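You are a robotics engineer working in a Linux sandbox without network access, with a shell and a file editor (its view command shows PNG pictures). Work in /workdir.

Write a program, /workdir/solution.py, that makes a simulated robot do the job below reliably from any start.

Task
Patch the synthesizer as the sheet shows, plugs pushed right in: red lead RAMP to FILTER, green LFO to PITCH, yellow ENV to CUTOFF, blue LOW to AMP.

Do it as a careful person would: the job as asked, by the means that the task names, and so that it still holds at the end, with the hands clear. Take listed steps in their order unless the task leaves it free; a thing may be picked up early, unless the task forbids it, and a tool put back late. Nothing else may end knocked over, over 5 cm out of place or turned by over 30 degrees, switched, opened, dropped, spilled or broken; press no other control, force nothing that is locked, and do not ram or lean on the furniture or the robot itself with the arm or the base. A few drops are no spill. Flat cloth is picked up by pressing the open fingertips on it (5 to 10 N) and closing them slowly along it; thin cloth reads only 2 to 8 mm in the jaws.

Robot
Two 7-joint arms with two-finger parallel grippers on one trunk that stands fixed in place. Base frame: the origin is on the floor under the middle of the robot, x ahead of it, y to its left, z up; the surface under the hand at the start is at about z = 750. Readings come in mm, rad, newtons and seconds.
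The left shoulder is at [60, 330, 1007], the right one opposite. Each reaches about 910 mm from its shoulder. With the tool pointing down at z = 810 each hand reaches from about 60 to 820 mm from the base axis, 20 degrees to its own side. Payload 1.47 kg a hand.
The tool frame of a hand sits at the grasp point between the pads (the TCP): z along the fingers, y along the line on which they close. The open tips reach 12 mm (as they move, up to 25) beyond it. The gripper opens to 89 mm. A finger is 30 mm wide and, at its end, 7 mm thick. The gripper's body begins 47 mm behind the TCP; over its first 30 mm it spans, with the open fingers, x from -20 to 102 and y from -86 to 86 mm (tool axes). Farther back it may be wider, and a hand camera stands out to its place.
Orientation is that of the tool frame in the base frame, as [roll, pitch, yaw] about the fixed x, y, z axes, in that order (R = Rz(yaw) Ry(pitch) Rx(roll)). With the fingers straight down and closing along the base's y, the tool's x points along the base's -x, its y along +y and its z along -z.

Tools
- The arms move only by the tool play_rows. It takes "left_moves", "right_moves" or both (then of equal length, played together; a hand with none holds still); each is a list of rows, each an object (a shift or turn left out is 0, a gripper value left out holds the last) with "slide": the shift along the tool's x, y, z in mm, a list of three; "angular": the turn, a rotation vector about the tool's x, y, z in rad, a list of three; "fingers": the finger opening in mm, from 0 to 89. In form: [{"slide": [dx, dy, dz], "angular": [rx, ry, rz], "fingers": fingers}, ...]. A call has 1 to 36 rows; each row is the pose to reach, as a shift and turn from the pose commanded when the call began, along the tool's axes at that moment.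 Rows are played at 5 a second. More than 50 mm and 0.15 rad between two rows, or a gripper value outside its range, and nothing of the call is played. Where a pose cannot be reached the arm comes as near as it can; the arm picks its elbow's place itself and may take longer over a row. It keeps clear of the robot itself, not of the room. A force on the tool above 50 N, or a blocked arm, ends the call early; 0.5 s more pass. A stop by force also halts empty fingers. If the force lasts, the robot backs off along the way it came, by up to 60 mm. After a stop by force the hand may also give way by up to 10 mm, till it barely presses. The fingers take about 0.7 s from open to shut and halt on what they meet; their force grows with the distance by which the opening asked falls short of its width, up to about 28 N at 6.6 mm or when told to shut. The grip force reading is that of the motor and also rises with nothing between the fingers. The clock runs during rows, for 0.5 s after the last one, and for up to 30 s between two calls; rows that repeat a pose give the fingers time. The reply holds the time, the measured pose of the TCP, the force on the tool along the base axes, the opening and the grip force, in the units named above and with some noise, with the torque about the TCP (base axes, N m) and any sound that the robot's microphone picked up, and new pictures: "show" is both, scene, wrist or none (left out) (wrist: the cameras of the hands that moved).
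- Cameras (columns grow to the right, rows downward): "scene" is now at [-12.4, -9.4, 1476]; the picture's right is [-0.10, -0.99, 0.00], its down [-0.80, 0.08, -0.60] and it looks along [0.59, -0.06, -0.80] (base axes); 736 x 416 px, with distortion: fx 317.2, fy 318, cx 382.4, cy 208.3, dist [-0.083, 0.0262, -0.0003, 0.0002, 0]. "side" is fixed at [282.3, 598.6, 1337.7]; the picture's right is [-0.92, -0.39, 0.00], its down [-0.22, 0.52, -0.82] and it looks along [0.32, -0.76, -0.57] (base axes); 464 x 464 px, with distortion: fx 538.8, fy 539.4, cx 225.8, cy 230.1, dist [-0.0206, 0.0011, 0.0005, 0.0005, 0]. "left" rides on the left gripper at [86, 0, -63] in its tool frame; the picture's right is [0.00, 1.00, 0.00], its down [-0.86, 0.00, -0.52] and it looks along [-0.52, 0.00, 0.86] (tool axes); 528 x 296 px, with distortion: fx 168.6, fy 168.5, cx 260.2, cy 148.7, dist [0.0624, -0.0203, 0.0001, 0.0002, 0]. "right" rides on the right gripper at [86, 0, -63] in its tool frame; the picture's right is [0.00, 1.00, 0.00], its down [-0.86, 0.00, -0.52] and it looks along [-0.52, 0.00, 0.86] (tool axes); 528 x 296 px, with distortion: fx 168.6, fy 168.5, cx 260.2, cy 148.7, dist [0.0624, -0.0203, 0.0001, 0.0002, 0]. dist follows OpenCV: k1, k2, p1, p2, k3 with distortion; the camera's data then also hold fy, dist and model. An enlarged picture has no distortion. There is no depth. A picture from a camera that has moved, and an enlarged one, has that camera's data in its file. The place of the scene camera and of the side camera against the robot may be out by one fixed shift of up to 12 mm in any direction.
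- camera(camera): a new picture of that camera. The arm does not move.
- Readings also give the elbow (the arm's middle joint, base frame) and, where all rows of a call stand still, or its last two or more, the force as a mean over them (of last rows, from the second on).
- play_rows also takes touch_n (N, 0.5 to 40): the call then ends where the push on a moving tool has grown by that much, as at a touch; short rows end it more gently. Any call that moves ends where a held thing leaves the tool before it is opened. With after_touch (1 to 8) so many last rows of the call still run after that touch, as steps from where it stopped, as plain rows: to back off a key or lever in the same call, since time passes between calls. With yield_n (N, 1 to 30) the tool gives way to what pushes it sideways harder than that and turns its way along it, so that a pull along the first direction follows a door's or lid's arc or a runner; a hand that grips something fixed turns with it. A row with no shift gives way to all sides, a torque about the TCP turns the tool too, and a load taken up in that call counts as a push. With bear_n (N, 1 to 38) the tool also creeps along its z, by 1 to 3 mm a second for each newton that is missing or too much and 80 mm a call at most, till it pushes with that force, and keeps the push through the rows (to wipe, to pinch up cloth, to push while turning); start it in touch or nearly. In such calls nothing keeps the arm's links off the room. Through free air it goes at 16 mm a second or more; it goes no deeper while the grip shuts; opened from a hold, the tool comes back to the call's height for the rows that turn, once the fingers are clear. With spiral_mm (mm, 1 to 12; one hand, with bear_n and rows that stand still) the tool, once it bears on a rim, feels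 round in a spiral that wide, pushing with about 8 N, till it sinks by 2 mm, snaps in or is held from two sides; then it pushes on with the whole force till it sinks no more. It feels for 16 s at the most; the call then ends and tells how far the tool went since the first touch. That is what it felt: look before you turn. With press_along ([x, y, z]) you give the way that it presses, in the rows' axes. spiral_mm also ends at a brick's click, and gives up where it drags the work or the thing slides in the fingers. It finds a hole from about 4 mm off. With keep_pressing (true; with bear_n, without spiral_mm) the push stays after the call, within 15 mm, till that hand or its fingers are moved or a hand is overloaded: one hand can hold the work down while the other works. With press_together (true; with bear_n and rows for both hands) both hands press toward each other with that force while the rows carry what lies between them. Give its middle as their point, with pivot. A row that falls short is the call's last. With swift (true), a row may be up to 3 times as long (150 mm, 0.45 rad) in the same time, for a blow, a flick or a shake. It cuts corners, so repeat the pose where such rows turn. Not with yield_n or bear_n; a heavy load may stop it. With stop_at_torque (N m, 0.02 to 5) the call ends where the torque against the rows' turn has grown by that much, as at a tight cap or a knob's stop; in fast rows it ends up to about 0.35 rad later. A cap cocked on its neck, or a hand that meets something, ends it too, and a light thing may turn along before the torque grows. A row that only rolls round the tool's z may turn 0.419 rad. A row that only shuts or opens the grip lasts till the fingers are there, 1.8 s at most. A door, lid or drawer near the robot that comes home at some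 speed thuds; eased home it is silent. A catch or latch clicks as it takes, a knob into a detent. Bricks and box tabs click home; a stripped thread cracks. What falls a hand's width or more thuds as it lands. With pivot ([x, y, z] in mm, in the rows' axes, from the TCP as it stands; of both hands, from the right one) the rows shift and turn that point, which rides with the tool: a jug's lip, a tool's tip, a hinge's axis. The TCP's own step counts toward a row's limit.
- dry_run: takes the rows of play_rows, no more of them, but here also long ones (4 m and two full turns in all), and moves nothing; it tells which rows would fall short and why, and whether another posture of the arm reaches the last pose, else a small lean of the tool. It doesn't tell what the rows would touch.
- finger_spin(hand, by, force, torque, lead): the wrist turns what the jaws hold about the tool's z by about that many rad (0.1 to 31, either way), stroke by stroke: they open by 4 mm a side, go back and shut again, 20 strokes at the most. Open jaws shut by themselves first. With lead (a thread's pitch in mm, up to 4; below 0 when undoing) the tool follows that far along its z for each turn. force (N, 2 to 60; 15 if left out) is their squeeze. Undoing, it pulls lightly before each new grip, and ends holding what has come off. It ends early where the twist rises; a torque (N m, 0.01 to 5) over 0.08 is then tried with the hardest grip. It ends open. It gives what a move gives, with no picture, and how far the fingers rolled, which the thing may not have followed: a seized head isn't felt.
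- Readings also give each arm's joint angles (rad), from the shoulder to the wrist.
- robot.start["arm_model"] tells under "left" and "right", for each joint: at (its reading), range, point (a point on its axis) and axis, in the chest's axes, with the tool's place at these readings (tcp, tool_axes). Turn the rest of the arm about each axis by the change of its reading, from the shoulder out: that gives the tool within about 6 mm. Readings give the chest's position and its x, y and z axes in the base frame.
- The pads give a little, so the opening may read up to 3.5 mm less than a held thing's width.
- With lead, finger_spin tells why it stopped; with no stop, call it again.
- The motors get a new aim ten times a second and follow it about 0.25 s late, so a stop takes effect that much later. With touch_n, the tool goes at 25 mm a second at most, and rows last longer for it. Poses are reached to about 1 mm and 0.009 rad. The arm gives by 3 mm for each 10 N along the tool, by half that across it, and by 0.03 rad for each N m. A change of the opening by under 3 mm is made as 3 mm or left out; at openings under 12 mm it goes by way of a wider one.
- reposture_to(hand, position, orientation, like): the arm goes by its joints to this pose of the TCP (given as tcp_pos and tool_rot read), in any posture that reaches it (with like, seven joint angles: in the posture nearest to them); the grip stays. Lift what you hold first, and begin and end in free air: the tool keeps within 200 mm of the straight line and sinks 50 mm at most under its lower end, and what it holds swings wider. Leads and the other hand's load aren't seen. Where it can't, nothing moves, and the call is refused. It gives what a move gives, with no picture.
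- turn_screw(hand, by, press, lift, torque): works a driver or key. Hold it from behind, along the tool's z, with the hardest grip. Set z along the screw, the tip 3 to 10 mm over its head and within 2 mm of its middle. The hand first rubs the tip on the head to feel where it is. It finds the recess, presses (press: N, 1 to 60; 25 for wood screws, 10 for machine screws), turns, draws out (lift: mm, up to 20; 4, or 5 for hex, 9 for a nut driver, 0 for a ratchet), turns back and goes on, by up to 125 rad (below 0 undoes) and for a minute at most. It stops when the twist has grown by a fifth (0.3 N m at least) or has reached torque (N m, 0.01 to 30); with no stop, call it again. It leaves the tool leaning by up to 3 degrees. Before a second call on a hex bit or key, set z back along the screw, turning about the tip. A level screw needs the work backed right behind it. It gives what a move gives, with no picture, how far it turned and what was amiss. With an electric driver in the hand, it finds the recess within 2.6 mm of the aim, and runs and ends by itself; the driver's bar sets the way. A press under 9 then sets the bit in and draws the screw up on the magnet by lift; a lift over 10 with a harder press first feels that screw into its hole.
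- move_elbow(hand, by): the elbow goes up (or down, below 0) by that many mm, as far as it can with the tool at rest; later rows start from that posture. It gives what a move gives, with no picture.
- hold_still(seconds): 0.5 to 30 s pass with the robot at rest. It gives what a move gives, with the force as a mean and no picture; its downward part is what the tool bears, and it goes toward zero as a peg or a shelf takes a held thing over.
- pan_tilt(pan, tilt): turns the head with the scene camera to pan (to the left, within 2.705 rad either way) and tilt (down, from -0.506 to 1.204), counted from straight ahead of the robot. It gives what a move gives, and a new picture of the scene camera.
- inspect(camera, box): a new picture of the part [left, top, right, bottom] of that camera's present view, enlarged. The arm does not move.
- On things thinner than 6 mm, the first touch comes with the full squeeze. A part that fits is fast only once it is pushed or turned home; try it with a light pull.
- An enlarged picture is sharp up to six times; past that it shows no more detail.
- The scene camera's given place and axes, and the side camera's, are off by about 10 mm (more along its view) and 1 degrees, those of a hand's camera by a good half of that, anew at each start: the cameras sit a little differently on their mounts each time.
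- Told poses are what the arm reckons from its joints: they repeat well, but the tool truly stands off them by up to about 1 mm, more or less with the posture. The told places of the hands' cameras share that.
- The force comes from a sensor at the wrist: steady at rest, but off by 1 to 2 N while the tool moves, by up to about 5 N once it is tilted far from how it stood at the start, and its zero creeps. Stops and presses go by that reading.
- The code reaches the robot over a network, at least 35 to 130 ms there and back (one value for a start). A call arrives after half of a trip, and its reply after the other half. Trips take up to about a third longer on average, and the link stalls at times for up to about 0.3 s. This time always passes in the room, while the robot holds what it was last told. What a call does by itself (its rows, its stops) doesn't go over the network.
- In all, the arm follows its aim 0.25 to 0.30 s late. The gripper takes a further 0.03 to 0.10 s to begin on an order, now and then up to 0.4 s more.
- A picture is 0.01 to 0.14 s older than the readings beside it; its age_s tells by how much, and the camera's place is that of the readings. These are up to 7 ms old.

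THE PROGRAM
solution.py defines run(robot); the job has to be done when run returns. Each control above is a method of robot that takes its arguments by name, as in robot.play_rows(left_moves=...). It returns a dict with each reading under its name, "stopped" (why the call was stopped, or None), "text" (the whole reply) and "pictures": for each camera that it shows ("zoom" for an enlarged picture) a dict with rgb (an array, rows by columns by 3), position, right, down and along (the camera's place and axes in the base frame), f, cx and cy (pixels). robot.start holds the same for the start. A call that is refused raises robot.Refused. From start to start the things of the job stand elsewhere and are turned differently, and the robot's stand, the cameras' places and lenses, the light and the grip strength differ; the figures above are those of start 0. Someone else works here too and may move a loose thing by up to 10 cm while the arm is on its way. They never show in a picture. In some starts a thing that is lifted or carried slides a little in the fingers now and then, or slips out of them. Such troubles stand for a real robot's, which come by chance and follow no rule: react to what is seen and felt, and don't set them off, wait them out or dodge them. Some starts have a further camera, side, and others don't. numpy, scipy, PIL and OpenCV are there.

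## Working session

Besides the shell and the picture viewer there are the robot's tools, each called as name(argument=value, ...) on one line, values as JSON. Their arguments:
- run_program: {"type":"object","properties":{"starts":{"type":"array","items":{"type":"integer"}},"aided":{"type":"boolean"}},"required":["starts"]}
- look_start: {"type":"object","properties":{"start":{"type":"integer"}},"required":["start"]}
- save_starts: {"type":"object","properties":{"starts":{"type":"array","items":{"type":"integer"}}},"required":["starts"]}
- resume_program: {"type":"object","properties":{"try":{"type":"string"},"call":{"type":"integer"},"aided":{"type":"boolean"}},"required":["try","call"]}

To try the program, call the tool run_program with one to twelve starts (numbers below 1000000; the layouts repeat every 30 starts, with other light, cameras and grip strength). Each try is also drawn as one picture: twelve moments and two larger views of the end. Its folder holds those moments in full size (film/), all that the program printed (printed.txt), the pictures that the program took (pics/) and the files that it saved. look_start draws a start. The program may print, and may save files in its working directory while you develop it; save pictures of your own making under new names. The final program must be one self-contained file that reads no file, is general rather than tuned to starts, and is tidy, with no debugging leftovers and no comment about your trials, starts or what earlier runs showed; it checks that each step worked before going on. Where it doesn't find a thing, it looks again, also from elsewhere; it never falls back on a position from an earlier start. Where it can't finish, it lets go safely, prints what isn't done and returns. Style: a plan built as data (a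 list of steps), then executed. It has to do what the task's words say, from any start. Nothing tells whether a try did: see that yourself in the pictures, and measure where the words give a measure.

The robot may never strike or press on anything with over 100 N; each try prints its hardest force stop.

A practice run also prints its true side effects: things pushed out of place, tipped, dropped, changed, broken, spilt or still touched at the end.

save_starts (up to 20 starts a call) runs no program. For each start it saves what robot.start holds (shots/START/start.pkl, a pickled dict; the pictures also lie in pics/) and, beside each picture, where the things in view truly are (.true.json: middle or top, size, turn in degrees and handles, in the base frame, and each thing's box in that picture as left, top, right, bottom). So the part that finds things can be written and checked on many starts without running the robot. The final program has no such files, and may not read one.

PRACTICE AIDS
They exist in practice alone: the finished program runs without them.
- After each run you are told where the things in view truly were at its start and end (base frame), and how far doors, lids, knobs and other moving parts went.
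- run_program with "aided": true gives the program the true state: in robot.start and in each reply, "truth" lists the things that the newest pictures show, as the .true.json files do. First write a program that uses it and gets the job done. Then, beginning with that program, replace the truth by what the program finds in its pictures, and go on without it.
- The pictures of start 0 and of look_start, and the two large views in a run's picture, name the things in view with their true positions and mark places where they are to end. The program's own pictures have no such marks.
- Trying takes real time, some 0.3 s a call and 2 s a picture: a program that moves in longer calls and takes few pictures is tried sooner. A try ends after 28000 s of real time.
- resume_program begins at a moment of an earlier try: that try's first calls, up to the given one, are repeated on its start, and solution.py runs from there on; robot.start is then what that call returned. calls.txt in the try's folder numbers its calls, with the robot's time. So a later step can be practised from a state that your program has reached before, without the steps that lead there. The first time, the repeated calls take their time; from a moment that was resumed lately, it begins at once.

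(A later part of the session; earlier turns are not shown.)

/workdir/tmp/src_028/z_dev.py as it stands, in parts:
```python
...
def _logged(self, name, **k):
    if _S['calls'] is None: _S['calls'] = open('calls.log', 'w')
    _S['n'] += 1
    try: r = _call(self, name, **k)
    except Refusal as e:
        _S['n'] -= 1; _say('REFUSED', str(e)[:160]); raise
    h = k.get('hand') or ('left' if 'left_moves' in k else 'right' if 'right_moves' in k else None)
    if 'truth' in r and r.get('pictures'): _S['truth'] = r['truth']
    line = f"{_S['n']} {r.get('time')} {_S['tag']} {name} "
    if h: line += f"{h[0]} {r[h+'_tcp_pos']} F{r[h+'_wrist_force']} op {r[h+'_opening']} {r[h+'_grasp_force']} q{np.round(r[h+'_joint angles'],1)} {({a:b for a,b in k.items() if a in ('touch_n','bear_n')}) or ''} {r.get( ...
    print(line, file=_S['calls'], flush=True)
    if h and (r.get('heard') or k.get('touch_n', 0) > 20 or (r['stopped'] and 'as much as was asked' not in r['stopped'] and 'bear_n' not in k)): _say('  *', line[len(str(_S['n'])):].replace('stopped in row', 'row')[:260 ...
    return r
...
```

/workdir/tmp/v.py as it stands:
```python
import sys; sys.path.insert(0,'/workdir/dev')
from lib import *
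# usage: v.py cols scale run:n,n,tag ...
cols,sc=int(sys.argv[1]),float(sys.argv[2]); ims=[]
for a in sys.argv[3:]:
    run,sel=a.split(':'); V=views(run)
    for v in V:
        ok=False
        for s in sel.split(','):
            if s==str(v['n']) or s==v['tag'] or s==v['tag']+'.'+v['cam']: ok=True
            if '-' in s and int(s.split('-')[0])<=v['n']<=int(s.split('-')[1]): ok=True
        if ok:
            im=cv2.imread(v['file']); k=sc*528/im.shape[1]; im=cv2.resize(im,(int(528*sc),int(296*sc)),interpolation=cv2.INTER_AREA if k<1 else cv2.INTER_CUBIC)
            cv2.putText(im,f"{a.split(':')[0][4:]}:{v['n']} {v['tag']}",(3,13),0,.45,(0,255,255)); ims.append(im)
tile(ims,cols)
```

run_program(starts=[60,99,41,44,46,77,50,53,57,58,59,81], aided=true)

```text
start 60: the program ran to its end; ended at 862 s after 373 calls; force stops 0; side effects: none; picture: runs/028_start60/film.png
truly, at the start (base frame, mm): red patch lead middle [630.0, 198.0, 753.0]; red plug middle [500.0, 211.0, 757.0], turned 94.0 degrees; red plug middle [502.0, 170.0, 757.0], turned 94.0 degrees; green patch lead middle [491.0, 71.0, 753.0]; green plug middle [379.0, 50.0, 757.0], turned 89.0 degrees; green plug middle [378.0, 8.0, 757.0], turned 89.0 degrees; yellow patch lead middle [658.0, -267.0, 753.0]; yellow plug middle [530.0, -249.0, 757.0], turned 90.0 degrees; yellow plug middle [530.0, -291.0, 757.0], turned 90.0 degrees; blue patch lead middle [694.0, -401.0, 753.0]; blue plug middle [571.0, -355.0, 757.0], turned 78.0 degrees; blue plug middle [562.0, -396.0, 757.0], turned 79.0 degrees; synthesizer level knob middle [581.0, -176.0, 814.0], turned to 135.0 degrees (shut 0.0, open 270.0); synthesizer decay knob middle [581.0, -120.0, 814.0], turned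 to 135.0 degrees (shut 0.0, open 270.0); patch synthesizer middle [525.0, -92.0, 779.0], turned -90.0 degrees; synthesizer speed knob middle [581.0, -64.0, 814.0], turned to 135.0 degrees (shut 0.0, open 270.0)
truly, at the end (base frame, mm): red patch lead middle [538.0, -81.0, 842.0]; red plug middle [477.0, -47.0, 813.0], turned -6.0 degrees; red plug middle [524.0, -2.0, 813.0], turned 47.0 degrees; green patch lead middle [554.0, -44.0, 877.0]; green plug middle [476.0, -2.0, 813.0], turned -11.0 degrees; green plug middle [525.0, -92.0, 813.0], turned 109.0 degrees; yellow patch lead middle [510.0, -75.0, 895.0]; yellow plug middle [525.0, -137.0, 813.0], turned 127.0 degrees; yellow plug middle [477.0, -137.0, 813.0], turned -168.0 degrees; blue patch lead middle [489.0, -113.0, 882.0]; blue plug middle [477.0, -182.0, 813.0], turned -161.0 degrees; blue plug middle [525.0, -182.0, 813.0], turned -41.0 degrees; synthesizer level knob middle [581.0, -176.0, 814.0], turned to 135.0 degrees (shut 0.0, open 270.0)
truly, parts that move: synthesizer level knob turns from 0 (shut) to 270 (open) degrees: 135 at the start, 135 to 135 on the way, 135 at the end; synthesizer decay knob turns from 0 (shut) to 270 (open) degrees: 135 at the start, 135 to 135 on the way, 135 at the end; synthesizer speed knob turns from 0 (shut) to 270 (open) degrees: 135 at the start, 135 to 135 on the way, 135 at the end; synthesizer tune knob turns from 0 (shut) to 270 (open) degrees: 135 at the start, 135 to 135 on the way, 135 at the end
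push a green plug into LFO: the green plug did not snap into LFO
The synthesizer is patched.

start 99: the program ran to its end; ended at 769 s after 336 calls; force stops 0; side effects: none; picture: runs/028_start99/film.png
truly, at the start (base frame, mm): red patch lead middle [598.0, 424.0, 753.0]; red plug middle [471.0, 390.0, 757.0], turned 114.0 degrees; red plug middle [488.0, 352.0, 757.0], turned 114.0 degrees; green patch lead middle [594.0, 344.0, 753.0]; green plug middle [476.0, 284.0, 757.0], turned 126.0 degrees; green plug middle [501.0, 251.0, 757.0], turned 126.0 degrees; yellow patch lead middle [551.0, -28.0, 753.0]; yellow plug middle [422.0, -6.0, 757.0], turned 90.0 degrees; yellow plug middle [421.0, -48.0, 757.0], turned 90.0 degrees; blue patch lead middle [625.0, -139.0, 753.0]; blue plug middle [493.0, -136.0, 757.0], turned 98.0 degrees; blue plug middle [499.0, -178.0, 757.0], turned 98.0 degrees; synthesizer level knob middle [649.0, -12.0, 814.0], turned to 135.0 degrees (shut 0.0, open 270.0); synthesizer decay knob middle [651.0, 44.0, 814.0], turned to 135.0 degrees (shut 0.0, open 270.0); patch synthesizer middle [597.0, 75.0, 779.0], turned -93.0 degrees; synthesizer speed knob middle [654.0, 100.0, 814.0], turned to 135.0 degrees (shut 0.0, open 270.0)
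truly, at the end (base frame, mm): red patch lead middle [625.0, 125.0, 905.0]; red plug middle [550.0, 123.0, 813.0], turned 1.0 degrees; red plug middle [600.0, 165.0, 813.0], turned 49.0 degrees; green patch lead middle [635.0, 109.0, 896.0]; green plug middle [552.0, 167.0, 813.0], turned 8.0 degrees; green plug middle [596.0, 75.0, 813.0], turned 145.0 degrees; yellow patch lead middle [620.0, -2.0, 859.0]; yellow plug middle [594.0, 30.0, 813.0], turned 114.0 degrees; yellow plug middle [546.0, 32.0, 813.0], turned -172.0 degrees; blue patch lead middle [572.0, 51.0, 898.0]; blue plug middle [592.0, -14.0, 813.0], turned 136.0 degrees; blue plug middle [544.0, -12.0, 813.0], turned -163.0 degrees
truly, parts that move: synthesizer level knob turns from 0 (shut) to 270 (open) degrees: 135 at the start, 135 to 135 on the way, 135 at the end; synthesizer decay knob turns from 0 (shut) to 270 (open) degrees: 135 at the start, 135 to 135 on the way, 135 at the end; synthesizer speed knob turns from 0 (shut) to 270 (open) degrees: 135 at the start, 135 to 135 on the way, 135 at the end; synthesizer tune knob turns from 0 (shut) to 270 (open) degrees: 135 at the start, 135 to 135 on the way, 135 at the end
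The synthesizer is patched.

start 41: the program ran to its end; ended at 732 s after 318 calls; force stops 1, the hardest at 50 N; side effects: none; picture: runs/028_start41/film.png
truly, at the start (base frame, mm): red patch lead middle [712.0, 277.0, 753.0]; red plug middle [582.0, 259.0, 757.0], turned 107.0 degrees; red plug middle [595.0, 219.0, 757.0], turned 107.0 degrees; green patch lead middle [799.0, 139.0, 753.0]; green plug middle [671.0, 171.0, 757.0], turned 85.0 degrees; green plug middle [668.0, 129.0, 757.0], turned 85.0 degrees; yellow patch lead middle [685.0, -210.0, 754.0]; yellow plug middle [555.0, -191.0, 757.0], turned 92.0 degrees; yellow plug middle [554.0, -221.0, 757.0], turned 88.0 degrees; blue patch lead middle [705.0, -251.0, 754.0]; blue plug middle [577.0, -281.0, 757.0], turned 108.0 degrees; blue plug middle [593.0, -320.0, 757.0], turned 113.0 degrees; synthesizer level knob middle [677.0, -122.0, 814.0], turned to 135.0 degrees (shut 0.0, open 270.0); patch synthesizer middle [626.0, -35.0, 779.0], turned -93.0 degrees; synthesizer decay knob middle [681.0, -66.0, 814.0], turned to 135.0 degrees (shut 0.0, open 270.0)
truly, at the end (base frame, mm): red patch lead middle [649.0, 10.0, 914.0]; red plug middle [581.0, 12.0, 813.0], turned 11.0 degrees; red plug middle [631.0, 55.0, 813.0], turned 52.0 degrees; green patch lead middle [660.0, -9.0, 904.0]; green plug middle [583.0, 57.0, 813.0], turned 9.0 degrees; green plug middle [626.0, -35.0, 813.0], turned 156.0 degrees; yellow patch lead middle [609.0, -12.0, 892.0]; yellow plug middle [624.0, -80.0, 813.0], turned 116.0 degrees; yellow plug middle [576.0, -78.0, 813.0], turned 168.0 degrees; blue patch lead middle [631.0, -66.0, 881.0]; blue plug middle [573.0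, -122.0, 813.0], turned -118.0 degrees; blue plug middle [621.0, -125.0, 813.0], turned -89.0 degrees
truly, parts that move: synthesizer level knob turns from 0 (shut) to 270 (open) degrees: 135 at the start, 135 to 135 on the way, 135 at the end; synthesizer decay knob turns from 0 (shut) to 270 (open) degrees: 135 at the start, 135 to 135 on the way, 135 at the end; synthesizer tune knob turns from 0 (shut) to 270 (open) degrees: 135 at the start, 135 to 135 on the way, 135 at the end; synthesizer speed knob turns from 0 (shut) to 270 (open) degrees: 135 at the start, 135 to 135 on the way, 135 at the end
The synthesizer is patched.

start 44: the program ran to its end; ended at 805 s after 340 calls; force stops 0; side effects: none; picture: runs/028_start44/film.png
truly, at the start (base frame, mm): red patch lead middle [706.0, 242.0, 754.0]; red plug middle [598.0, 317.0, 757.0], turned 64.0 degrees; red plug middle [580.0, 280.0, 757.0], turned 65.0 degrees; green patch lead middle [736.0, 203.0, 754.0]; green plug middle [608.0, 230.0, 757.0], turned 87.0 degrees; green plug middle [605.0, 189.0, 757.0], turned 87.0 degrees; yellow patch lead middle [557.0, -127.0, 755.0]; yellow plug middle [454.0, -62.0, 757.0], turned 111.0 degrees; yellow plug middle [469.0, -101.0, 757.0], turned 111.0 degrees; blue patch lead middle [596.0, -183.0, 753.0]; blue plug middle [465.0, -195.0, 757.0], turned 105.0 degrees; blue plug middle [476.0, -236.0, 757.0], turned 105.0 degrees; synthesizer level knob middle [670.0, -55.0, 814.0], turned to 135.0 degrees (shut 0.0, open 270.0); synthesizer decay knob middle [669.0, 1.0, 814.0], turned to 135.0 degrees (shut 0.0, open 270.0); patch synthesizer middle [613.0, 28.0, 779.0], turned -89.0 degrees; synthesizer tune knob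 middle [668.0, 113.0, 814.0], turned to 135.0 degrees (shut 0.0, open 270.0)
truly, at the end (base frame, mm): red patch lead middle [632.0, 47.0, 875.0]; red plug middle [562.0, 73.0, 813.0], turned 14.0 degrees; red plug middle [610.0, 118.0, 813.0], turned 72.0 degrees; green patch lead middle [651.0, 75.0, 879.0]; green plug middle [562.0, 118.0, 813.0], turned 7.0 degrees; green plug middle [611.0, 28.0, 813.0], turned 166.0 degrees; yellow patch lead middle [601.0, -9.0, 846.0]; yellow plug middle [612.0, -17.0, 813.0], turned 46.0 degrees; yellow plug middle [564.0, -17.0, 813.0], turned -170.0 degrees; blue patch lead middle [585.0, 7.0, 886.0]; blue plug middle [612.0, -62.0, 813.0], turned 133.0 degrees; blue plug middle [565.0, -62.0, 813.0], turned -163.0 degrees
truly, parts that move: synthesizer level knob turns from 0 (shut) to 270 (open) degrees: 135 at the start, 135 to 135 on the way, 135 at the end; synthesizer decay knob turns from 0 (shut) to 270 (open) degrees: 135 at the start, 135 to 135 on the way, 135 at the end; synthesizer tune knob turns from 0 (shut) to 270 (open) degrees: 135 at the start, 135 to 135 on the way, 135 at the end; synthesizer speed knob turns from 0 (shut) to 270 (open) degrees: 135 at the start, 135 to 135 on the way, 135 at the end
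The synthesizer is patched.

start 46: the program ran to its end; ended at 731 s after 337 calls; force stops 0; side effects: none; picture: runs/028_start46/film.png
truly, at the start (base frame, mm): red patch lead middle [824.0, 201.0, 753.0]; red plug middle [736.0, 299.0, 757.0], turned 52.0 degrees; red plug middle [710.0, 266.0, 757.0], turned 52.0 degrees; green patch lead middle [775.0, 126.0, 753.0]; green plug middle [657.0, 184.0, 757.0], turned 73.0 degrees; green plug middle [644.0, 144.0, 757.0], turned 73.0 degrees; yellow patch lead middle [757.0, -214.0, 753.0]; yellow plug middle [626.0, -199.0, 757.0], turned 93.0 degrees; yellow plug middle [628.0, -241.0, 757.0], turned 94.0 degrees; blue patch lead middle [611.0, -258.0, 753.0]; blue plug middle [481.0, -275.0, 757.0], turned 107.0 degrees; blue plug middle [493.0, -315.0, 757.0], turned 107.0 degrees; synthesizer tune knob middle [675.0, 63.0, 814.0], turned to 135.0 degrees (shut 0.0, open 270.0); synthesizer speed knob middle [683.0, 8.0, 814.0], turned to 135.0 degrees (shut 0.0, open 270.0); patch synthesizer middle [632.0, -28.0, 779.0], turned -82.0 degrees; synthesizer level knob middle [699.0, -103.0, 814.0], turned to 135.0 degrees (shut 0.0, open 270.0)
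truly, at the end (base frame, mm): red patch lead middle [656.0, 13.0, 848.0]; red plug middle [619.0, 61.0, 813.0], turned -104.0 degrees; red plug middle [578.0, 9.0, 813.0], turned 121.0 degrees; green patch lead middle [653.0, 30.0, 909.0]; green plug middle [572.0, 54.0, 813.0], turned 5.0 degrees; green plug middle [632.0, -28.0, 813.0], turned -179.0 degrees; yellow patch lead middle [632.0, -9.0, 875.0]; yellow plug middle [591.0, -80.0, 813.0], turned 172.0 degrees; yellow plug middle [638.0, -73.0, 813.0], turned -99.0 degrees; blue patch lead middle [609.0, -57.0, 898.0]; blue plug middle [645.0, -117.0, 813.0], turned 106.0 degrees; blue plug middle [597.0, -124.0, 813.0], turned -176.0 degrees
truly, parts that move: synthesizer tune knob turns from 0 (shut) to 270 (open) degrees: 135 at the start, 135 to 135 on the way, 135 at the end; synthesizer speed knob turns from 0 (shut) to 270 (open) degrees: 135 at the start, 135 to 135.1 on the way, 135.1 at the end; synthesizer level knob turns from 0 (shut) to 270 (open) degrees: 135 at the start, 135 to 135 on the way, 135 at the end; synthesizer decay knob turns from 0 (shut) to 270 (open) degrees: 135 at the start, 135 to 135 on the way, 135 at the end
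push a yellow plug into CUTOFF: a finger came down on something beside the plug
The synthesizer is patched.

start 77: the program ran to its end; ended at 879 s after 382 calls; force stops 0; side effects: none; picture: runs/028_start77/film.png
truly, at the start (base frame, mm): red patch lead middle [621.0, 180.0, 753.0]; red plug middle [490.0, 178.0, 757.0], turned 100.0 degrees; red plug middle [497.0, 137.0, 757.0], turned 100.0 degrees; green patch lead middle [649.0, 30.0, 753.0]; green plug middle [517.0, 39.0, 758.0], turned 96.0 degrees; green plug middle [522.0, -3.0, 758.0], turned 95.0 degrees; yellow patch lead middle [594.0, -134.0, 801.0]; yellow plug middle [492.0, -164.0, 757.0], turned 106.0 degrees; yellow plug middle [504.0, -205.0, 757.0], turned 106.0 degrees; blue patch lead middle [709.0, -273.0, 753.0]; blue plug middle [590.0, -329.0, 757.0], turned 125.0 degrees; blue plug middle [614.0, -364.0, 757.0], turned 125.0 degrees; synthesizer level knob middle [741.0, -159.0, 814.0], turned to 135.0 degrees (shut 0.0, open 270.0); patch synthesizer middle [684.0, -76.0, 779.0], turned -89.0 degrees
truly, at the end (base frame, mm): red patch lead middle [707.0, -52.0, 890.0]; red plug middle [682.0, 14.0, 813.0], turned -96.0 degrees; red plug middle [635.0, -32.0, 813.0], turned 12.0 degrees; green patch lead middle [631.0, -30.0, 923.0]; green plug middle [684.0, -76.0, 813.0], turned 13.0 degrees; green plug middle [634.0, 13.0, 813.0], turned -96.0 degrees; yellow patch lead middle [595.0, -120.0, 878.0]; yellow plug middle [685.0, -121.0, 813.0], turned 117.0 degrees; yellow plug middle [637.0, -122.0, 813.0], turned 124.0 degrees; blue patch lead middle [640.0, -107.0, 898.0]; blue plug middle [686.0, -166.0, 813.0], turned 132.0 degrees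; blue plug middle [638.0, -167.0, 813.0], turned -179.0 degrees
truly, parts that move: synthesizer level knob turns from 0 (shut) to 270 (open) degrees: 135 at the start, 135 to 135 on the way, 135 at the end; synthesizer tune knob turns from 0 (shut) to 270 (open) degrees: 135 at the start, 135 to 135 on the way, 135 at the end; synthesizer speed knob turns from 0 (shut) to 270 (open) degrees: 135 at the start, 135 to 135 on the way, 135 at the end; synthesizer decay knob turns from 0 (shut) to 270 (open) degrees: 135 at the start, 135 to 135 on the way, 135 at the end
push a green plug into PITCH: the green plug did not snap into PITCH
The synthesizer is patched.

start 50: the program ran to its end; ended at 851 s after 390 calls; force stops 0; side effects: none; picture: runs/028_start50/film.png
truly, at the start (base frame, mm): red patch lead middle [707.0, 194.0, 753.0]; red plug middle [605.0, 278.0, 757.0], turned 60.0 degrees; red plug middle [584.0, 242.0, 757.0], turned 60.0 degrees; green patch lead middle [596.0, 143.0, 753.0]; green plug middle [468.0, 173.0, 757.0], turned 86.0 degrees; green plug middle [465.0, 131.0, 757.0], turned 86.0 degrees; yellow patch lead middle [664.0, -216.0, 753.0]; yellow plug middle [536.0, -197.0, 757.0], turned 90.0 degrees; yellow plug middle [536.0, -239.0, 757.0], turned 90.0 degrees; blue patch lead middle [502.0, -273.0, 753.0]; blue plug middle [391.0, -204.0, 757.0], turned 67.0 degrees; blue plug middle [374.0, -242.0, 757.0], turned 67.0 degrees; synthesizer tune knob middle [589.0, 42.0, 814.0], turned to 135.0 degrees (shut 0.0, open 270.0); synthesizer level knob middle [587.0, -126.0, 814.0], turned to 135.0 degrees (shut 0.0, open 270.0); synthesizer decay knob middle [587.0, -70.0, 814.0], turned to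 135.0 degrees (shut 0.0, open 270.0); synthesizer speed knob middle [588.0, -14.0, 814.0], turned to 135.0 degrees (shut 0.0, open 270.0)
truly, at the end (base frame, mm): red patch lead middle [543.0, -26.0, 842.0]; red plug middle [484.0, 4.0, 813.0], turned -6.0 degrees; red plug middle [533.0, 49.0, 813.0], turned 124.0 degrees; green patch lead middle [532.0, -39.0, 839.0]; green plug middle [485.0, 49.0, 813.0], turned -4.0 degrees; green plug middle [532.0, -41.0, 813.0], turned -166.0 degrees; yellow patch lead middle [521.0, -19.0, 884.0]; yellow plug middle [483.0, -86.0, 813.0], turned -176.0 degrees; yellow plug middle [531.0, -86.0, 813.0], turned -44.0 degrees; blue patch lead middle [518.0, -64.0, 887.0]; blue plug middle [531.0, -131.0, 813.0], turned 146.0 degrees; blue plug middle [483.0, -131.0, 813.0], turned -164.0 degrees
truly, parts that move: synthesizer tune knob turns from 0 (shut) to 270 (open) degrees: 135 at the start, 135 to 135 on the way, 135 at the end; synthesizer level knob turns from 0 (shut) to 270 (open) degrees: 135 at the start, 135 to 135 on the way, 135 at the end; synthesizer decay knob turns from 0 (shut) to 270 (open) degrees: 135 at the start, 135 to 135.1 on the way, 135.1 at the end; synthesizer speed knob turns from 0 (shut) to 270 (open) degrees: 135 at the start, 135 to 135 on the way, 135 at the end
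push a green plug into LFO: the green plug did not snap into LFO
The synthesizer is patched.

start 53: the program ran to its end; ended at 752 s after 348 calls; force stops 0; side effects: none; picture: runs/028_start53/film.png
truly, at the start (base frame, mm): red patch lead middle [786.0, 112.0, 753.0]; red plug middle [667.0, 168.0, 757.0], turned 74.0 degrees; red plug middle [656.0, 128.0, 757.0], turned 74.0 degrees; green patch lead middle [589.0, 16.0, 753.0]; green plug middle [471.0, 52.0, 757.0], turned 69.0 degrees; green plug middle [456.0, 13.0, 757.0], turned 69.0 degrees; yellow patch lead middle [579.0, -246.0, 753.0]; yellow plug middle [450.0, -220.0, 758.0], turned 87.0 degrees; yellow plug middle [448.0, -261.0, 757.0], turned 87.0 degrees; blue patch lead middle [750.0, -390.0, 753.0]; blue plug middle [647.0, -422.0, 757.0], turned 103.0 degrees; blue plug middle [657.0, -462.0, 757.0], turned 103.0 degrees; synthesizer level knob middle [671.0, -221.0, 814.0], turned to 135.0 degrees (shut 0.0, open 270.0); synthesizer tune knob middle [677.0, -53.0, 814.0], turned to 135.0 degrees (shut 0.0, open 270.0); synthesizer decay knob middle [673.0, -165.0, 814.0], turned to 135.0 degrees (shut 0.0, open 270.0); patch synthesizer middle [618.0, -135.0, 779.0], turned -92.0 degrees
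truly, at the end (base frame, mm): red patch lead middle [614.0, -132.0, 839.0]; red plug middle [570.0, -87.0, 813.0], turned 3.0 degrees; red plug middle [620.0, -44.0, 813.0], turned 52.0 degrees; green patch lead middle [662.0, -82.0, 874.0]; green plug middle [617.0, -134.0, 813.0], turned -7.0 degrees; green plug middle [572.0, -42.0, 813.0], turned 5.0 degrees; yellow patch lead middle [622.0, -223.0, 841.0]; yellow plug middle [567.0, -177.0, 813.0], turned -175.0 degrees; yellow plug middle [615.0, -179.0, 813.0], turned -121.0 degrees; blue patch lead middle [610.0, -174.0, 861.0]; blue plug middle [566.0, -222.0, 813.0], turned -172.0 degrees; blue plug middle [614.0, -224.0, 813.0], turned -67.0 degrees
truly, parts that move: synthesizer level knob turns from 0 (shut) to 270 (open) degrees: 135 at the start, 135 to 135 on the way, 135 at the end; synthesizer tune knob turns from 0 (shut) to 270 (open) degrees: 135 at the start, 135 to 135 on the way, 135 at the end; synthesizer decay knob turns from 0 (shut) to 270 (open) degrees: 135 at the start, 135 to 135 on the way, 135 at the end; synthesizer speed knob turns from 0 (shut) to 270 (open) degrees: 135 at the start, 135 to 135 on the way, 135 at the end
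push a green plug into LFO: the hand's camera does not show the plug where it was seen
The synthesizer is patched.

start 57: the program ran to its end; ended at 704 s after 326 calls; force stops 0; side effects: none; picture: runs/028_start57/film.png
truly, at the start (base frame, mm): red patch lead middle [494.0, 162.0, 753.0]; red plug middle [379.0, 97.0, 757.0], turned 129.0 degrees; red plug middle [406.0, 64.0, 757.0], turned 129.0 degrees; green patch lead middle [674.0, 151.0, 753.0]; green plug middle [542.0, 149.0, 757.0], turned 100.0 degrees; green plug middle [549.0, 108.0, 757.0], turned 100.0 degrees; yellow patch lead middle [618.0, -268.0, 753.0]; yellow plug middle [488.0, -244.0, 757.0], turned 89.0 degrees; yellow plug middle [487.0, -286.0, 757.0], turned 89.0 degrees; blue patch lead middle [538.0, -327.0, 753.0]; blue plug middle [406.0, -353.0, 757.0], turned 123.0 degrees; blue plug middle [429.0, -389.0, 757.0], turned 123.0 degrees; synthesizer level knob middle [628.0, -153.0, 814.0], turned to 135.0 degrees (shut 0.0, open 270.0); synthesizer tune knob middle [604.0, 13.0, 814.0], turned to 135.0 degrees (shut 0.0, open 270.0); synthesizer decay knob middle [620.0, -98.0, 814.0], turned to 135.0 degrees (shut 0.0, open 270.0); synthesizer speed knob middle [612.0, -42.0, 814.0], turned to 135.0 degrees (shut 0.0, open 270.0)
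truly, at the end (base frame, mm): red patch lead middle [547.0, -71.0, 842.0]; red plug middle [507.0, -40.0, 813.0], turned 3.0 degrees; red plug middle [548.0, 11.0, 813.0], turned 118.0 degrees; green patch lead middle [537.0, -82.0, 842.0]; green plug middle [501.0, 5.0, 813.0], turned -4.0 degrees; green plug middle [561.0, -78.0, 813.0], turned 174.0 degrees; yellow patch lead middle [544.0, -55.0, 875.0]; yellow plug middle [567.0, -122.0, 813.0], turned 134.0 degrees; yellow plug middle [519.0, -129.0, 813.0], turned -172.0 degrees; blue patch lead middle [547.0, -102.0, 883.0]; blue plug middle [573.0, -167.0, 812.0], turned 108.0 degrees; blue plug middle [526.0, -173.0, 813.0], turned -175.0 degrees
truly, parts that move: synthesizer level knob turns from 0 (shut) to 270 (open) degrees: 135 at the start, 135 to 135 on the way, 135 at the end; synthesizer tune knob turns from 0 (shut) to 270 (open) degrees: 135 at the start, 135 to 135 on the way, 135 at the end; synthesizer decay knob turns from 0 (shut) to 270 (open) degrees: 135 at the start, 135 to 135 on the way, 135 at the end; synthesizer speed knob turns from 0 (shut) to 270 (open) degrees: 135 at the start, 135 to 135 on the way, 135 at the end
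The synthesizer is patched.

start 58: the program ran to its end; ended at 1801 s after 757 calls; force stops 0; side effects: none; picture: runs/028_start58/film.png
truly, at the start (base frame, mm): red patch lead middle [725.0, 268.0, 753.0]; red plug middle [599.0, 304.0, 757.0], turned 83.0 degrees; red plug middle [594.0, 263.0, 757.0], turned 83.0 degrees; green patch lead middle [659.0, 84.0, 753.0]; green plug middle [560.0, 171.0, 757.0], turned 58.0 degrees; green plug middle [538.0, 136.0, 758.0], turned 58.0 degrees; yellow patch lead middle [569.0, -204.0, 753.0]; yellow plug middle [446.0, -158.0, 757.0], turned 78.0 degrees; yellow plug middle [437.0, -199.0, 757.0], turned 78.0 degrees; blue patch lead middle [724.0, -291.0, 753.0]; blue plug middle [612.0, -332.0, 757.0], turned 122.0 degrees; blue plug middle [635.0, -368.0, 757.0], turned 122.0 degrees; synthesizer tune knob middle [682.0, 49.0, 814.0], turned to 135.0 degrees (shut 0.0, open 270.0); patch synthesizer middle [628.0, -37.0, 779.0], turned -89.0 degrees; synthesizer level knob middle [686.0, -119.0, 814.0], turned to 135.0 degrees (shut 0.0, open 270.0); synthesizer decay knob middle [685.0, -63.0, 814.0], turned to 135.0 degrees (shut 0.0, open 270.0)
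truly, at the end (base frame, mm): red patch lead middle [553.0, 34.0, 872.0]; red plug middle [479.0, -4.0, 813.0], turned 47.0 degrees; red plug middle [491.0, 61.0, 813.0], turned 124.0 degrees; green patch lead middle [488.0, 32.0, 878.0]; green plug middle [544.0, -11.0, 813.0], turned -135.0 degrees; green plug middle [452.0, 32.0, 813.0], turned 120.0 degrees; yellow patch lead middle [523.0, -3.0, 890.0]; yellow plug middle [533.0, -76.0, 813.0], turned -149.0 degrees; yellow plug middle [571.0, -47.0, 813.0], turned -42.0 degrees; blue patch lead middle [612.0, -59.0, 882.0]; blue plug middle [598.0, -83.0, 813.0], turned -41.0 degrees; blue plug middle [560.0, -112.0, 813.0], turned -152.0 degrees
truly, parts that move: synthesizer tune knob turns from 0 (shut) to 270 (open) degrees: 135 at the start, 135 to 135 on the way, 135 at the end; synthesizer level knob turns from 0 (shut) to 270 (open) degrees: 135 at the start, 135 to 135 on the way, 135 at the end; synthesizer decay knob turns from 0 (shut) to 270 (open) degrees: 135 at the start, 135 to 135 on the way, 135 at the end; synthesizer speed knob turns from 0 (shut) to 270 (open) degrees: 135 at the start, 135 to 135 on the way, 135 at the end
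push a green plug into PITCH: the lead slipped out of the left hand
push a green plug into PITCH: the left hand cannot reach its goal
push a green plug into PITCH: the left hand cannot reach its goal
push a green plug into PITCH: the left hand cannot reach its goal
push a green plug into PITCH: the left hand cannot reach its goal
push a green plug into PITCH: the left hand cannot reach its goal
push a green plug into PITCH: the left hand cannot reach its goal
push a green plug into PITCH: the left hand cannot reach its goal
push a green plug into PITCH: there is no room for the fingers round the green plug
push a green plug into PITCH: the left hand cannot reach its goal
push a green plug into LFO: the green plug did not snap into LFO
push a blue plug into LOW: the blue plug did not snap into LOW
The synthesizer is patched.

start 59: the program ran to its end; ended at 719 s after 317 calls; force stops 0; side effects: none; picture: runs/028_start59/film.png
truly, at the start (base frame, mm): red patch lead middle [672.0, 294.0, 753.0]; red plug middle [544.0, 262.0, 757.0], turned 114.0 degrees; red plug middle [561.0, 223.0, 757.0], turned 114.0 degrees; green patch lead middle [619.0, 119.0, 753.0]; green plug middle [494.0, 124.0, 757.0], turned 85.0 degrees; green plug middle [490.0, 83.0, 757.0], turned 85.0 degrees; yellow patch lead middle [672.0, -194.0, 753.0]; yellow plug middle [539.0, -186.0, 757.0], turned 106.0 degrees; yellow plug middle [550.0, -227.0, 757.0], turned 106.0 degrees; blue patch lead middle [753.0, -332.0, 753.0]; blue plug middle [623.0, -312.0, 757.0], turned 91.0 degrees; blue plug middle [623.0, -354.0, 757.0], turned 91.0 degrees; synthesizer level knob middle [737.0, -125.0, 814.0], turned to 135.0 degrees (shut 0.0, open 270.0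)
truly, at the end (base frame, mm): red patch lead middle [712.0, 4.0, 911.0]; red plug middle [643.0, 11.0, 813.0], turned 0.0 degrees; red plug middle [694.0, 53.0, 813.0], turned 43.0 degrees; green patch lead middle [728.0, -2.0, 893.0]; green plug middle [687.0, -37.0, 813.0], turned -35.0 degrees; green plug middle [646.0, 56.0, 813.0], turned 11.0 degrees; yellow patch lead middle [717.0, -111.0, 841.0]; yellow plug middle [636.0, -78.0, 813.0], turned -178.0 degrees; yellow plug middle [684.0, -82.0, 813.0], turned -58.0 degrees; blue patch lead middle [658.0, -61.0, 899.0]; blue plug middle [681.0, -127.0, 813.0], turned 138.0 degrees; blue plug middle [633.0, -123.0, 813.0], turned 174.0 degrees
truly, parts that move: synthesizer level knob turns from 0 (shut) to 270 (open) degrees: 135 at the start, 135 to 135 on the way, 135 at the end; synthesizer tune knob turns from 0 (shut) to 270 (open) degrees: 135 at the start, 135 to 135 on the way, 135 at the end; synthesizer speed knob turns from 0 (shut) to 270 (open) degrees: 135 at the start, 135 to 135 on the way, 135 at the end; synthesizer decay knob turns from 0 (shut) to 270 (open) degrees: 135 at the start, 135 to 135 on the way, 135 at the end
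The synthesizer is patched.

start 81: the program ran to its end; ended at 905 s after 402 calls; force stops 0; side effects: none; picture: runs/028_start81/film.png
truly, at the start (base frame, mm): red patch lead middle [810.0, 238.0, 753.0]; red plug middle [699.0, 308.0, 757.0], turned 67.0 degrees; red plug middle [682.0, 270.0, 757.0], turned 67.0 degrees; green patch lead middle [619.0, 233.0, 753.0]; green plug middle [498.0, 209.0, 757.0], turned 111.0 degrees; green plug middle [514.0, 171.0, 757.0], turned 111.0 degrees; yellow patch lead middle [634.0, -160.0, 753.0]; yellow plug middle [511.0, -114.0, 757.0], turned 79.0 degrees; yellow plug middle [503.0, -155.0, 757.0], turned 79.0 degrees; blue patch lead middle [812.0, -193.0, 756.0]; blue plug middle [740.0, -209.0, 757.0], turned 97.0 degrees; blue plug middle [746.0, -251.0, 757.0], turned 97.0 degrees; synthesizer level knob middle [708.0, -64.0, 814.0], turned to 135.0 degrees (shut 0.0, open 270.0); synthesizer decay knob middle [708.0, -8.0, 814.0], turned to 135.0 degrees (shut 0.0, open 270.0)
truly, at the end (base frame, mm): red patch lead middle [681.0, 47.0, 887.0]; red plug middle [604.0, 65.0, 813.0], turned 99.0 degrees; red plug middle [652.0, 110.0, 813.0], turned 107.0 degrees; green patch lead middle [692.0, 61.0, 898.0]; green plug middle [604.0, 110.0, 813.0], turned 19.0 degrees; green plug middle [652.0, 20.0, 813.0], turned 126.0 degrees; yellow patch lead middle [631.0, 43.0, 890.0]; yellow plug middle [652.0, -25.0, 813.0], turned 124.0 degrees; yellow plug middle [604.0, -25.0, 813.0], turned -176.0 degrees; blue patch lead middle [637.0, -42.0, 891.0]; blue plug middle [652.0, -70.0, 813.0], turned -31.0 degrees; blue plug middle [604.0, -70.0, 813.0], turned -167.0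 degrees
truly, parts that move: synthesizer level knob turns from 0 (shut) to 270 (open) degrees: 135 at the start, 135 to 135 on the way, 135 at the end; synthesizer decay knob turns from 0 (shut) to 270 (open) degrees: 135 at the start, 135 to 135 on the way, 135 at the end; synthesizer tune knob turns from 0 (shut) to 270 (open) degrees: 135 at the start, 135 to 135 on the way, 135 at the end; synthesizer speed knob turns from 0 (shut) to 270 (open) degrees: 135 at the start, 135 to 135 on the way, 135 at the end
push a blue plug into LOW: the fingers shut to 0.0 mm, which is not a plug's barrel
The synthesizer is patched.
```

```bash
cd /workdir; tmp/o.sh 028_58 | cut -c1-260; grep survey runs/028_start58/out.txt | cut -c1-110 | head -20; for s in 60 41 46 77 50 53 81; do tmp/o.sh 028_$s | grep -E '####|\|'| cut -c1-250; done
```

```text
#### 028_58
36 FILTER l L9 (591,305) lay(374,3) az-90 t1 h(-2,0,16) ok
75 RAMP r L9 (383,19) az-45 t0 h(0,0,13) ok
107 PITCH l L9 (554,175) CAUGHT CAUGHT CAUGHT CAUGHT lifted | 145 *  318.9 raise_lead play_rows l [579.9, 159.8, 1054.9] F[0.1, -0.1, -0.1] op 0.0 22.3 q[ 0.2  0.1  0.1  1.7 -0.1  1.2 -0.2] {'touc | 145 the lead slipped out of the left hand
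151 PITCH l L9 (534,333) CAUGHT CAUGHT CAUGHT CAUGHT lifted R lay(347,-95) put(362,107,781)
209 PITCH l L15 (227,-52) put(382,168,785) | 233 the left hand cannot reach its goal
238 PITCH l L15 (307,113) put(383,168,780) | 262 the left hand cannot reach its goal
267 PITCH l L15 (364,155) put(383,168,780) | 290 the left hand cannot reach its goal
295 PITCH l L15 (367,139) put(383,168,781) | 318 the left hand cannot reach its goal
323 PITCH l L15 (378,138) put(383,167,780) | 346 the left hand cannot reach its goal
351 PITCH l L3 (402,211) put(379,165,778) | 374 the left hand cannot reach its goal
379 PITCH l L15 0.0, 20, 3.5 (314,159) put(383,168,793) | 401 the left hand cannot reach its goal
406 PITCH | 411 no grasp | 411 there is no room for the fingers round the gr
416 PITCH l L180 10.0, 20, 3.5, -20.0 RELOC(358,165) put(358,150,780) | 439 the left hand cannot reach its goal
444 PITCH r L15 (340,244) lay(362,-150) az-53 t5 h(3,0,19) ok
484 LFO l L9 (400,-138) az15 J? J? J? t0 CORD h(0,0,19) [512: 832.3 NO] [517: 828.9 NO] put(361,-148,779) | 527 the green plug did not snap into LFO
532 LFO | 535 pinch [544.5 -10.2 805.8] 0 None
540 LFO r L21 (335,-162) az52 t1 h(-1,0,22) ok
572 CUTOFF r L9 (440,-153) lay(370,-197) az75 t2 h(0,0,20) ok
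611 ENV r L15 (421,-160) az82 t0 h(-1,2,20) ok
642 AMP r L9 (630,-370) lay(396,-233) az75 t2 h(0,1,20) ok
681 LOW r L9 (422,-200) az90 t4 h(2,1,21) [705: 841.2 NO] [710: 836.1 NO] put(660,-289,778) | 719 the blue plug did not snap into LOW
724 LOW r L3 (658,-214) az67 t2 h(-1,1,19) ok | 756 !! The synthesizer is patched.
[36 58] survey [627.7 -35.4   1.6] 0 r593,303,-7 r589,262,-6 g534,139,-33 g556,172,-30 y446,-155,-14 y437,-196
[75 156] survey [627.6 -35.5   1.6] 1 r387,18,-38 g556,172,-29 g534,139,-32 y445,-155,-13 y437,-196,-14 b633,-
[107 227] survey [627.6 -35.4   1.6] 2 g556,172,-30 g535,138,-32 y445,-155,-13 y437,-196,-14 b633,-368,32 b610
[151 326] survey [578.1 -19.8  24.2] 2 g485,142,-49 g533,331,-64 y437,-196,-13 y445,-155,-14 b633,-368,32 b610
[209 474] survey [544.5 -10.1  36.8] 2 g232,-50,35 g341,103,34 y435,-196,-12 y445,-155,-14 b633,-368,32 b610,-
[238 549] survey [544.5 -10.1  36.8] 2 g311,113,-33 g366,152,37 y437,-196,-13 y445,-155,-14 b633,-368,32 b610,
[267 622] survey [544.5 -10.1  36.8] 2 g349,87,95 g371,158,20 y435,-196,-12 y445,-155,-14 b632,-368,31 b610,-3
[295 696] survey [544.5 -10.1  36.8] 2 g371,142,27 g355,231,170 y435,-196,-12 y445,-155,-14 b632,-368,33 b610,
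[323 768] survey [544.5 -10.1  36.8] 2 g271,285,-49 g383,138,-16 y436,-197,-13 y445,-155,-14 b633,-368,32 b610
[351 840] survey [544.5 -10.1  36.8] 2 g369,168,5 g402,211,158 y435,-196,-12 y446,-155,-14 b633,-368,32 b610,-
[379 918] survey [544.5 -10.1  36.8] 2 g317,158,-74 g364,155,35 y435,-196,-13 y445,-155,-14 b632,-367,29 b610,
[406 987] survey [544.5 -10.1  36.8] 2 g359,165,-0 g311,221,9 y435,-196,-12 y445,-155,-14 b633,-368,32 b610,-3
[416 1005] survey [544.5 -10.1  36.8] 2 g359,165,-0 g401,177,153 y437,-196,-13 y446,-155,-14 b633,-368,32 b610
[444 1079] survey [544.5 -10.1  36.8] 2 g343,241,-110 g365,135,-8 y437,-196,-13 y445,-155,-14 b610,-332,30 b63
[484 1188] survey [544.5 -10.2  36.8] 3 g401,-136,129 y437,-196,-13 y444,-153,-19 b633,-368,32 b610,-333,32
[532 1296] survey [544.5 -10.2  36.8] 3 g337,-162,43 y437,-196,-13 y445,-152,-19 b610,-333,30 b633,-368,32
[540 1308] survey [544.5 -10.2  36.8] 3 g337,-161,43 y437,-196,-13 y445,-153,-17 b633,-368,32 b610,-333,32
[572 1376] survey [544.5 -10.1  36.8] 4 y437,-196,-13 y445,-153,-18 b633,-368,32 b610,-333,30
[611 1472] survey [544.5 -10.2  36.8] 5 y422,-159,64 b633,-368,32 b610,-333,30
[642 1537] survey [544.5 -10.2  36.7] 6 b633,-368,32 b610,-333,30
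#### 028_60
147 LFO l L9 (321,4) az23 t1 h(-2,2,18) [173: 831.3 NO] [178: 830.2 NO] put(295,-160,780) | 187 the green plug did not snap into LFO
340 LOW r L15 (254,-87) az90 t1 h(-2,0,19) ok | 373 !! The synthesizer is patched.
#### 028_41
286 LOW r L9 (394,-164) az90 t1 h(0,0,13) ok | 318 !! The synthesizer is patched.
#### 028_46
179 CUTOFF | 190 a finger came down on something beside the pl
305 LOW r L9 (418,-146) az90 t4 h(1,0,22) ok | 336 !! The synthesizer is patched.
#### 028_77
107 PITCH l L9 (514,-3) CAUGHT lifted lay(434,-22) az-68 t2 h(1,-1,13) [152: 837.1 NO] [157: 830.5 NO] put(446,150,778) | 166 the green plug did not snap into PITCH
351 LOW r L9 (451,-186) az90 t2 h(0,1,21) ok | 382 !! The synthesizer is patched.
#### 028_50
147 LFO l L9 (291,66) az22 J? J? J? t1 CORD h(-1,-1,12) [176: 834.3 NO] [181: 832.8 NO] put(300,-64,779) | 190 the green plug did not snap into LFO
195 LFO | 206 pinch [531.2 -40.8 806.8] 0 ('left', array([521.1, -36.9, 832.9]), array(2.8))
358 LOW r L15 (264,-111) az98 t1 h(0,0,21) ok | 390 !! The synthesizer is patched.
#### 028_53
145 LFO | 150 the hand's camera does not show the plug wher
316 LOW r L15 (342,-229) az83 t1 CORD h(0,-1,20) ok | 348 !! The synthesizer is patched.
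#### 028_81
318 LOW | 318 no grasp | 325 *  722.8 unplug play_rows r [601.8, -90.4, 873.3] F[-0.2, 0.9, -0.5] op 13.7 24.3 q[-0.2  0.6  0.2  1.9  1.5  1.2 -2.5] {'touch_n' | 326 UNPLUGGED right lay(409,-7) az97 t4 h(2,0,23) ok
352 LOW | 364 the fingers shut to 0.0 mm, which is not a pl
370 LOW r L9 (470,-54) az98 t3 h(-1,0,18) ok | 402 !! The synthesizer is patched.
```

```bash
cd /workdir; sed -n '118,200p' runs/028_start58/calls.log | sed 's/q\[[^]]*\]//; s/play_rows //; s/stopped in row/row/; s/(left hand): the force on the tool changed by as much.*/T/' | cut -c1-130; python3 tmp/v.py 3 1.0 028_58:106,107,112,150,151,208
```

```text
118 245.6 close_on l [574.4, 161.2, 777.6] F[-0.3, 0.4, 0.4] op 27.6 0.0  {'touch_n': 4.0}  row 10 T
119 246.7 close_on l [574.4, 161.2, 778.6] F[-0.1, 0.2, -0.2] op 27.6 0.0     
120 248.4 close_on l [574.4, 161.2, 778.4] F[-0.2, 0.0, -0.2] op 14.0 28.2     
121 253.0 raise_lead l [574.9, 161.4, 866.7] F[0.8, -0.6, -1.5] op 14.0 28.0  {'touch_n': 4.0}  row 9 T
122 254.0 raise_lead l [574.1, 160.9, 852.3] F[-0.5, 0.4, 0.0] op 14.0 27.6     
123 258.2 tip_case reposture_to r [522.2, -162.2, 901.9] F[-0.6, -0.3, 0.4] op 23.6 0.0     
124 259.1 tip_case r [522.0, -162.5, 901.8] F[-0.2, 0.1, 0.2] op 23.6 0.1     
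125 264.4 tip_case r [522.1, -162.1, 791.3] F[0.0, -0.2, 0.3] op 23.6 0.0  {'touch_n': 4.0}   
126 266.9 tip_case r [532.4, -162.2, 791.8] F[-0.2, -0.1, 0.1] op 23.6 0.0  {'touch_n': 2.0}  row 9 (right hand): the force on the
127 268.5 tip_case r [532.3, -161.8, 791.8] F[-0.4, 1.5, 0.2] op 10.8 27.9     
128 270.6 tip_case r [530.1, -162.6, 796.7] F[1.8, 2.6, -11.3] op 10.8 27.8     
129 272.4 raise_lead l [574.7, 161.0, 871.7] F[1.5, -0.5, -1.7] op 14.0 27.7  {'touch_n': 4.0}  row 3 T
130 273.5 raise_lead l [574.2, 161.6, 856.5] F[-0.5, 0.4, 0.0] op 14.0 27.5     
131 275.9 tip_case r [530.5, -162.2, 805.0] F[1.9, 2.8, -12.1] op 10.8 28.1     
132 277.6 raise_lead l [574.5, 160.6, 873.1] F[1.6, -0.8, -1.8] op 14.0 27.8  {'touch_n': 4.0}  row 3 T
133 278.7 raise_lead l [573.6, 161.0, 858.1] F[-0.5, 0.5, 0.2] op 14.0 27.6     
134 280.8 tip_case r [530.8, -161.0, 817.3] F[2.2, 3.0, -11.9] op 11.2 28.0     
135 282.5 raise_lead l [575.1, 160.6, 874.6] F[1.2, -0.8, -1.9] op 14.0 27.9  {'touch_n': 4.0}  row 3 T
136 283.6 raise_lead l [574.2, 161.3, 860.1] F[-0.4, 0.0, 0.1] op 14.0 27.5     
137 288.2 tip_case r [529.9, -162.4, 792.8] F[-14.7, -8.1, 13.5] op 10.8 27.9     
138 290.9 tip_case r [530.3, -162.2, 793.2] F[-0.1, -0.1, 0.2] op 29.6 0.0     
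139 292.0 tip_case r [515.6, -161.5, 781.9] F[0.3, 0.0, 0.3] op 29.6 0.0     
140 304.2 tip_case r [515.9, -162.0, 1066.0] F[-0.2, 0.3, 0.5] op 29.6 0.0  {'touch_n': 4.0}   
141 307.9 tip_case reposture_to r [339.2, -345.1, 1130.7] F[-0.2, 0.0, 0.5] op 29.6 0.1     
142 308.8 tip_case r [339.6, -345.0, 1130.6] F[0.0, 0.0, 0.7] op 29.6 0.1     
143 311.3 raise_lead l [574.2, 160.6, 898.5] F[2.5, -1.1, -3.8] op 14.0 27.5  {'touch_n': 12.0}   
144 316.6 raise_lead l [584.4, 157.0, 1011.3] F[1.7, -1.1, -6.4] op 13.6 28.1  {'touch_n': 12.0}   
145 318.9 raise_lead l [579.9, 159.8, 1054.9] F[0.1, -0.1, -0.1] op 0.0 22.3  {'touch_n': 12.0} thud row 5 (left hand): the held t
146 320.8 take_stock l [580.0, 159.6, 1054.9] F[0.0, 0.0, 0.3] op 30.0 0.1     
147 322.1 take_stock l [580.0, 159.5, 1065.9] F[-0.1, 0.1, 0.1] op 30.0 0.1  {'touch_n': 4.0}   
148 324.6 take_stock reposture_to l [340.9, 344.2, 1129.8] F[0.0, -0.1, 0.6] op 30.0 0.0     
149 326.2 take_stock l [339.8, 345.3, 1130.3] F[0.1, 0.3, 0.3] op 30.0 0.1     
150 None survey inspect 
151 None survey inspect 
152 329.9 pick_up reposture_to l [521.2, 276.6, 901.9] F[-0.3, 0.0, 0.0] op 30.0 0.2     
153 330.8 pick_up l [521.0, 276.6, 902.0] F[0.0, 0.2, 0.2] op 30.0 0.0     
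154 None pick_up inspect 
155 332.4 pick_up l [584.0, 308.9, 901.7] F[-0.1, 0.2, 0.2] op 30.0 0.0     
156 None pick_up inspect 
157 334.4 pick_up l [543.9, 311.4, 878.4] F[0.1, 0.3, -0.1] op 30.0 0.1     
158 335.9 pick_up l [544.1, 311.4, 878.6] F[-0.1, 0.3, 0.0] op 26.8 0.2     
159 339.3 pick_up l [544.7, 311.1, 813.7] F[-0.2, 0.3, 0.3] op 26.8 0.1  {'touch_n': 4.0}   
160 None pick_up inspect 
161 341.4 close_on l [543.4, 311.8, 790.1] F[0.0, 0.3, 0.3] op 26.8 0.2  {'touch_n': 4.0}   
162 344.7 close_on l [545.1, 311.7, 776.8] F[-0.1, 0.3, 0.3] op 26.8 0.2  {'touch_n': 4.0}  row 13 T
163 345.8 close_on l [545.0, 311.8, 778.1] F[-0.1, 0.4, 0.0] op 26.8 0.1     
164 347.9 close_on l [545.1, 311.7, 778.1] F[-0.1, 0.1, 0.1] op 14.0 27.9     
165 353.7 raise_lead l [544.8, 311.6, 900.4] F[0.0, -0.3, -0.5] op 14.0 27.8  {'touch_n': 4.0}   
166 355.8 raise_lead l [547.9, 309.4, 925.1] F[0.7, -2.5, -3.1] op 14.0 28.1  {'touch_n': 4.0}  row 3 T
167 356.9 raise_lead l [547.7, 311.0, 910.8] F[-0.1, -0.2, -0.3] op 14.0 28.1     
168 360.5 tip_case reposture_to r [530.2, -177.8, 902.0] F[-0.2, 0.3, 0.6] op 29.6 0.1     
169 361.4 tip_case r [529.9, -178.0, 901.8] F[-0.3, 0.1, 0.2] op 29.6 0.0     
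170 366.6 tip_case r [529.0, -176.8, 791.8] F[0.2, 0.1, 0.4] op 29.6 0.1  {'touch_n': 4.0}   
171 369.2 tip_case r [539.1, -173.1, 792.3] F[-0.2, -0.1, 0.4] op 29.6 0.1  {'touch_n': 2.0}  row 10 (right hand): the force on th
172 370.9 tip_case r [539.1, -173.1, 792.4] F[-0.6, 0.2, 0.3] op 10.8 27.6     
173 373.1 tip_case r [536.6, -172.6, 800.0] F[0.2, 3.4, -10.9] op 10.8 27.9     
174 374.9 raise_lead l [549.0, 308.9, 925.9] F[0.5, -2.7, -2.9] op 14.0 27.8  {'touch_n': 4.0}  row 3 T
175 375.9 raise_lead l [549.6, 311.1, 912.1] F[-0.1, -0.3, -0.1] op 14.0 27.6     
176 378.2 tip_case r [534.2, -172.2, 810.1] F[1.3, 4.6, -12.2] op 11.2 27.5     
177 379.9 raise_lead l [550.4, 309.2, 925.1] F[0.5, -1.9, -2.6] op 14.0 27.3  {'touch_n': 4.0}  row 3 T
178 380.9 raise_lead l [550.7, 311.6, 911.3] F[0.0, -0.1, -0.1] op 14.0 28.0     
179 383.2 tip_case r [533.5, -171.0, 820.4] F[0.9, 4.9, -12.2] op 11.2 27.9     
180 385.0 raise_lead l [551.6, 308.4, 926.3] F[0.5, -2.2, -2.6] op 14.0 27.9  {'touch_n': 4.0}  row 3 T
181 386.1 raise_lead l [552.7, 311.4, 912.5] F[0.2, -0.4, -0.1] op 14.0 27.7     
182 390.7 tip_case r [533.3, -169.9, 792.6] F[-6.2, -4.6, 4.1] op 11.2 28.1     
183 393.4 tip_case r [533.8, -169.3, 796.5] F[-0.4, 0.5, 0.1] op 29.6 0.1     
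184 394.5 tip_case r [519.8, -177.8, 784.8] F[0.1, 0.0, 0.2] op 29.6 0.0     
185 406.6 tip_case r [520.2, -176.3, 1066.1] F[-0.3, 0.0, 0.0] op 29.6 0.1  {'touch_n': 4.0}   
186 410.1 tip_case reposture_to r [340.1, -345.0, 1129.8] F[-0.4, 0.1, 0.0] op 29.6 0.1     
187 411.0 tip_case r [340.0, -345.0, 1129.9] F[-0.6, 0.2, -0.1] op 29.6 0.1     
188 416.4 raise_lead l [559.0, 307.4, 1019.3] F[0.0, -5.0, -7.1] op 14.0 28.1  {'touch_n': 12.0}   
189 421.6 raise_lead l [544.4, 312.0, 1133.0] F[0.1, 0.2, 0.4] op 14.0 27.9  {'touch_n': 12.0}   
190 425.7 raise_lead l [517.6, 312.7, 1207.9] F[-0.1, 0.0, -0.2] op 14.0 28.5  {'touch_n': 12.0}   
191 428.5 lay_out reposture_to l [445.2, 295.5, 1314.4] F[0.1, 0.0, 0.1] op 14.0 27.9     
192 430.4 lay_out reposture_to l [348.0, 282.4, 1400.3] F[-0.1, 0.0, -0.2] op 14.0 27.9     
193 432.4 lay_out reposture_to l [357.8, 111.5, 1296.3] F[-0.2, 0.1, -0.1] op 14.0 28.2     
194 433.5 lay_out reposture_to l [276.8, -33.4, 1189.6] F[-0.1, 0.0, 0.2] op 14.0 28.3     
195 435.1 lay_out l [277.2, -32.8, 1190.4] F[-0.4, -0.3, -0.4] op 14.0 27.3     
196 437.4 lay_out l [277.1, -32.8, 1190.4] F[-0.3, -0.3, -0.3] op 14.0 27.4     
197 440.2 lay_out l [343.9, 27.1, 1075.2] F[-0.5, 0.0, 0.1] op 14.0 27.6     
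198 442.9 lay_out l [418.6, 93.4, 989.4] F[-0.3, 0.0, 0.1] op 14.0 27.8     
199 447.4 put_down reposture_to l [361.2, 106.4, 886.7] F[0.1, -0.1, 0.2] op 14.0 28.3     
200 448.2 put_down l [361.2, 106.4, 886.8] F[0.0, -0.2, 0.1] op 14.0 28.0     
```

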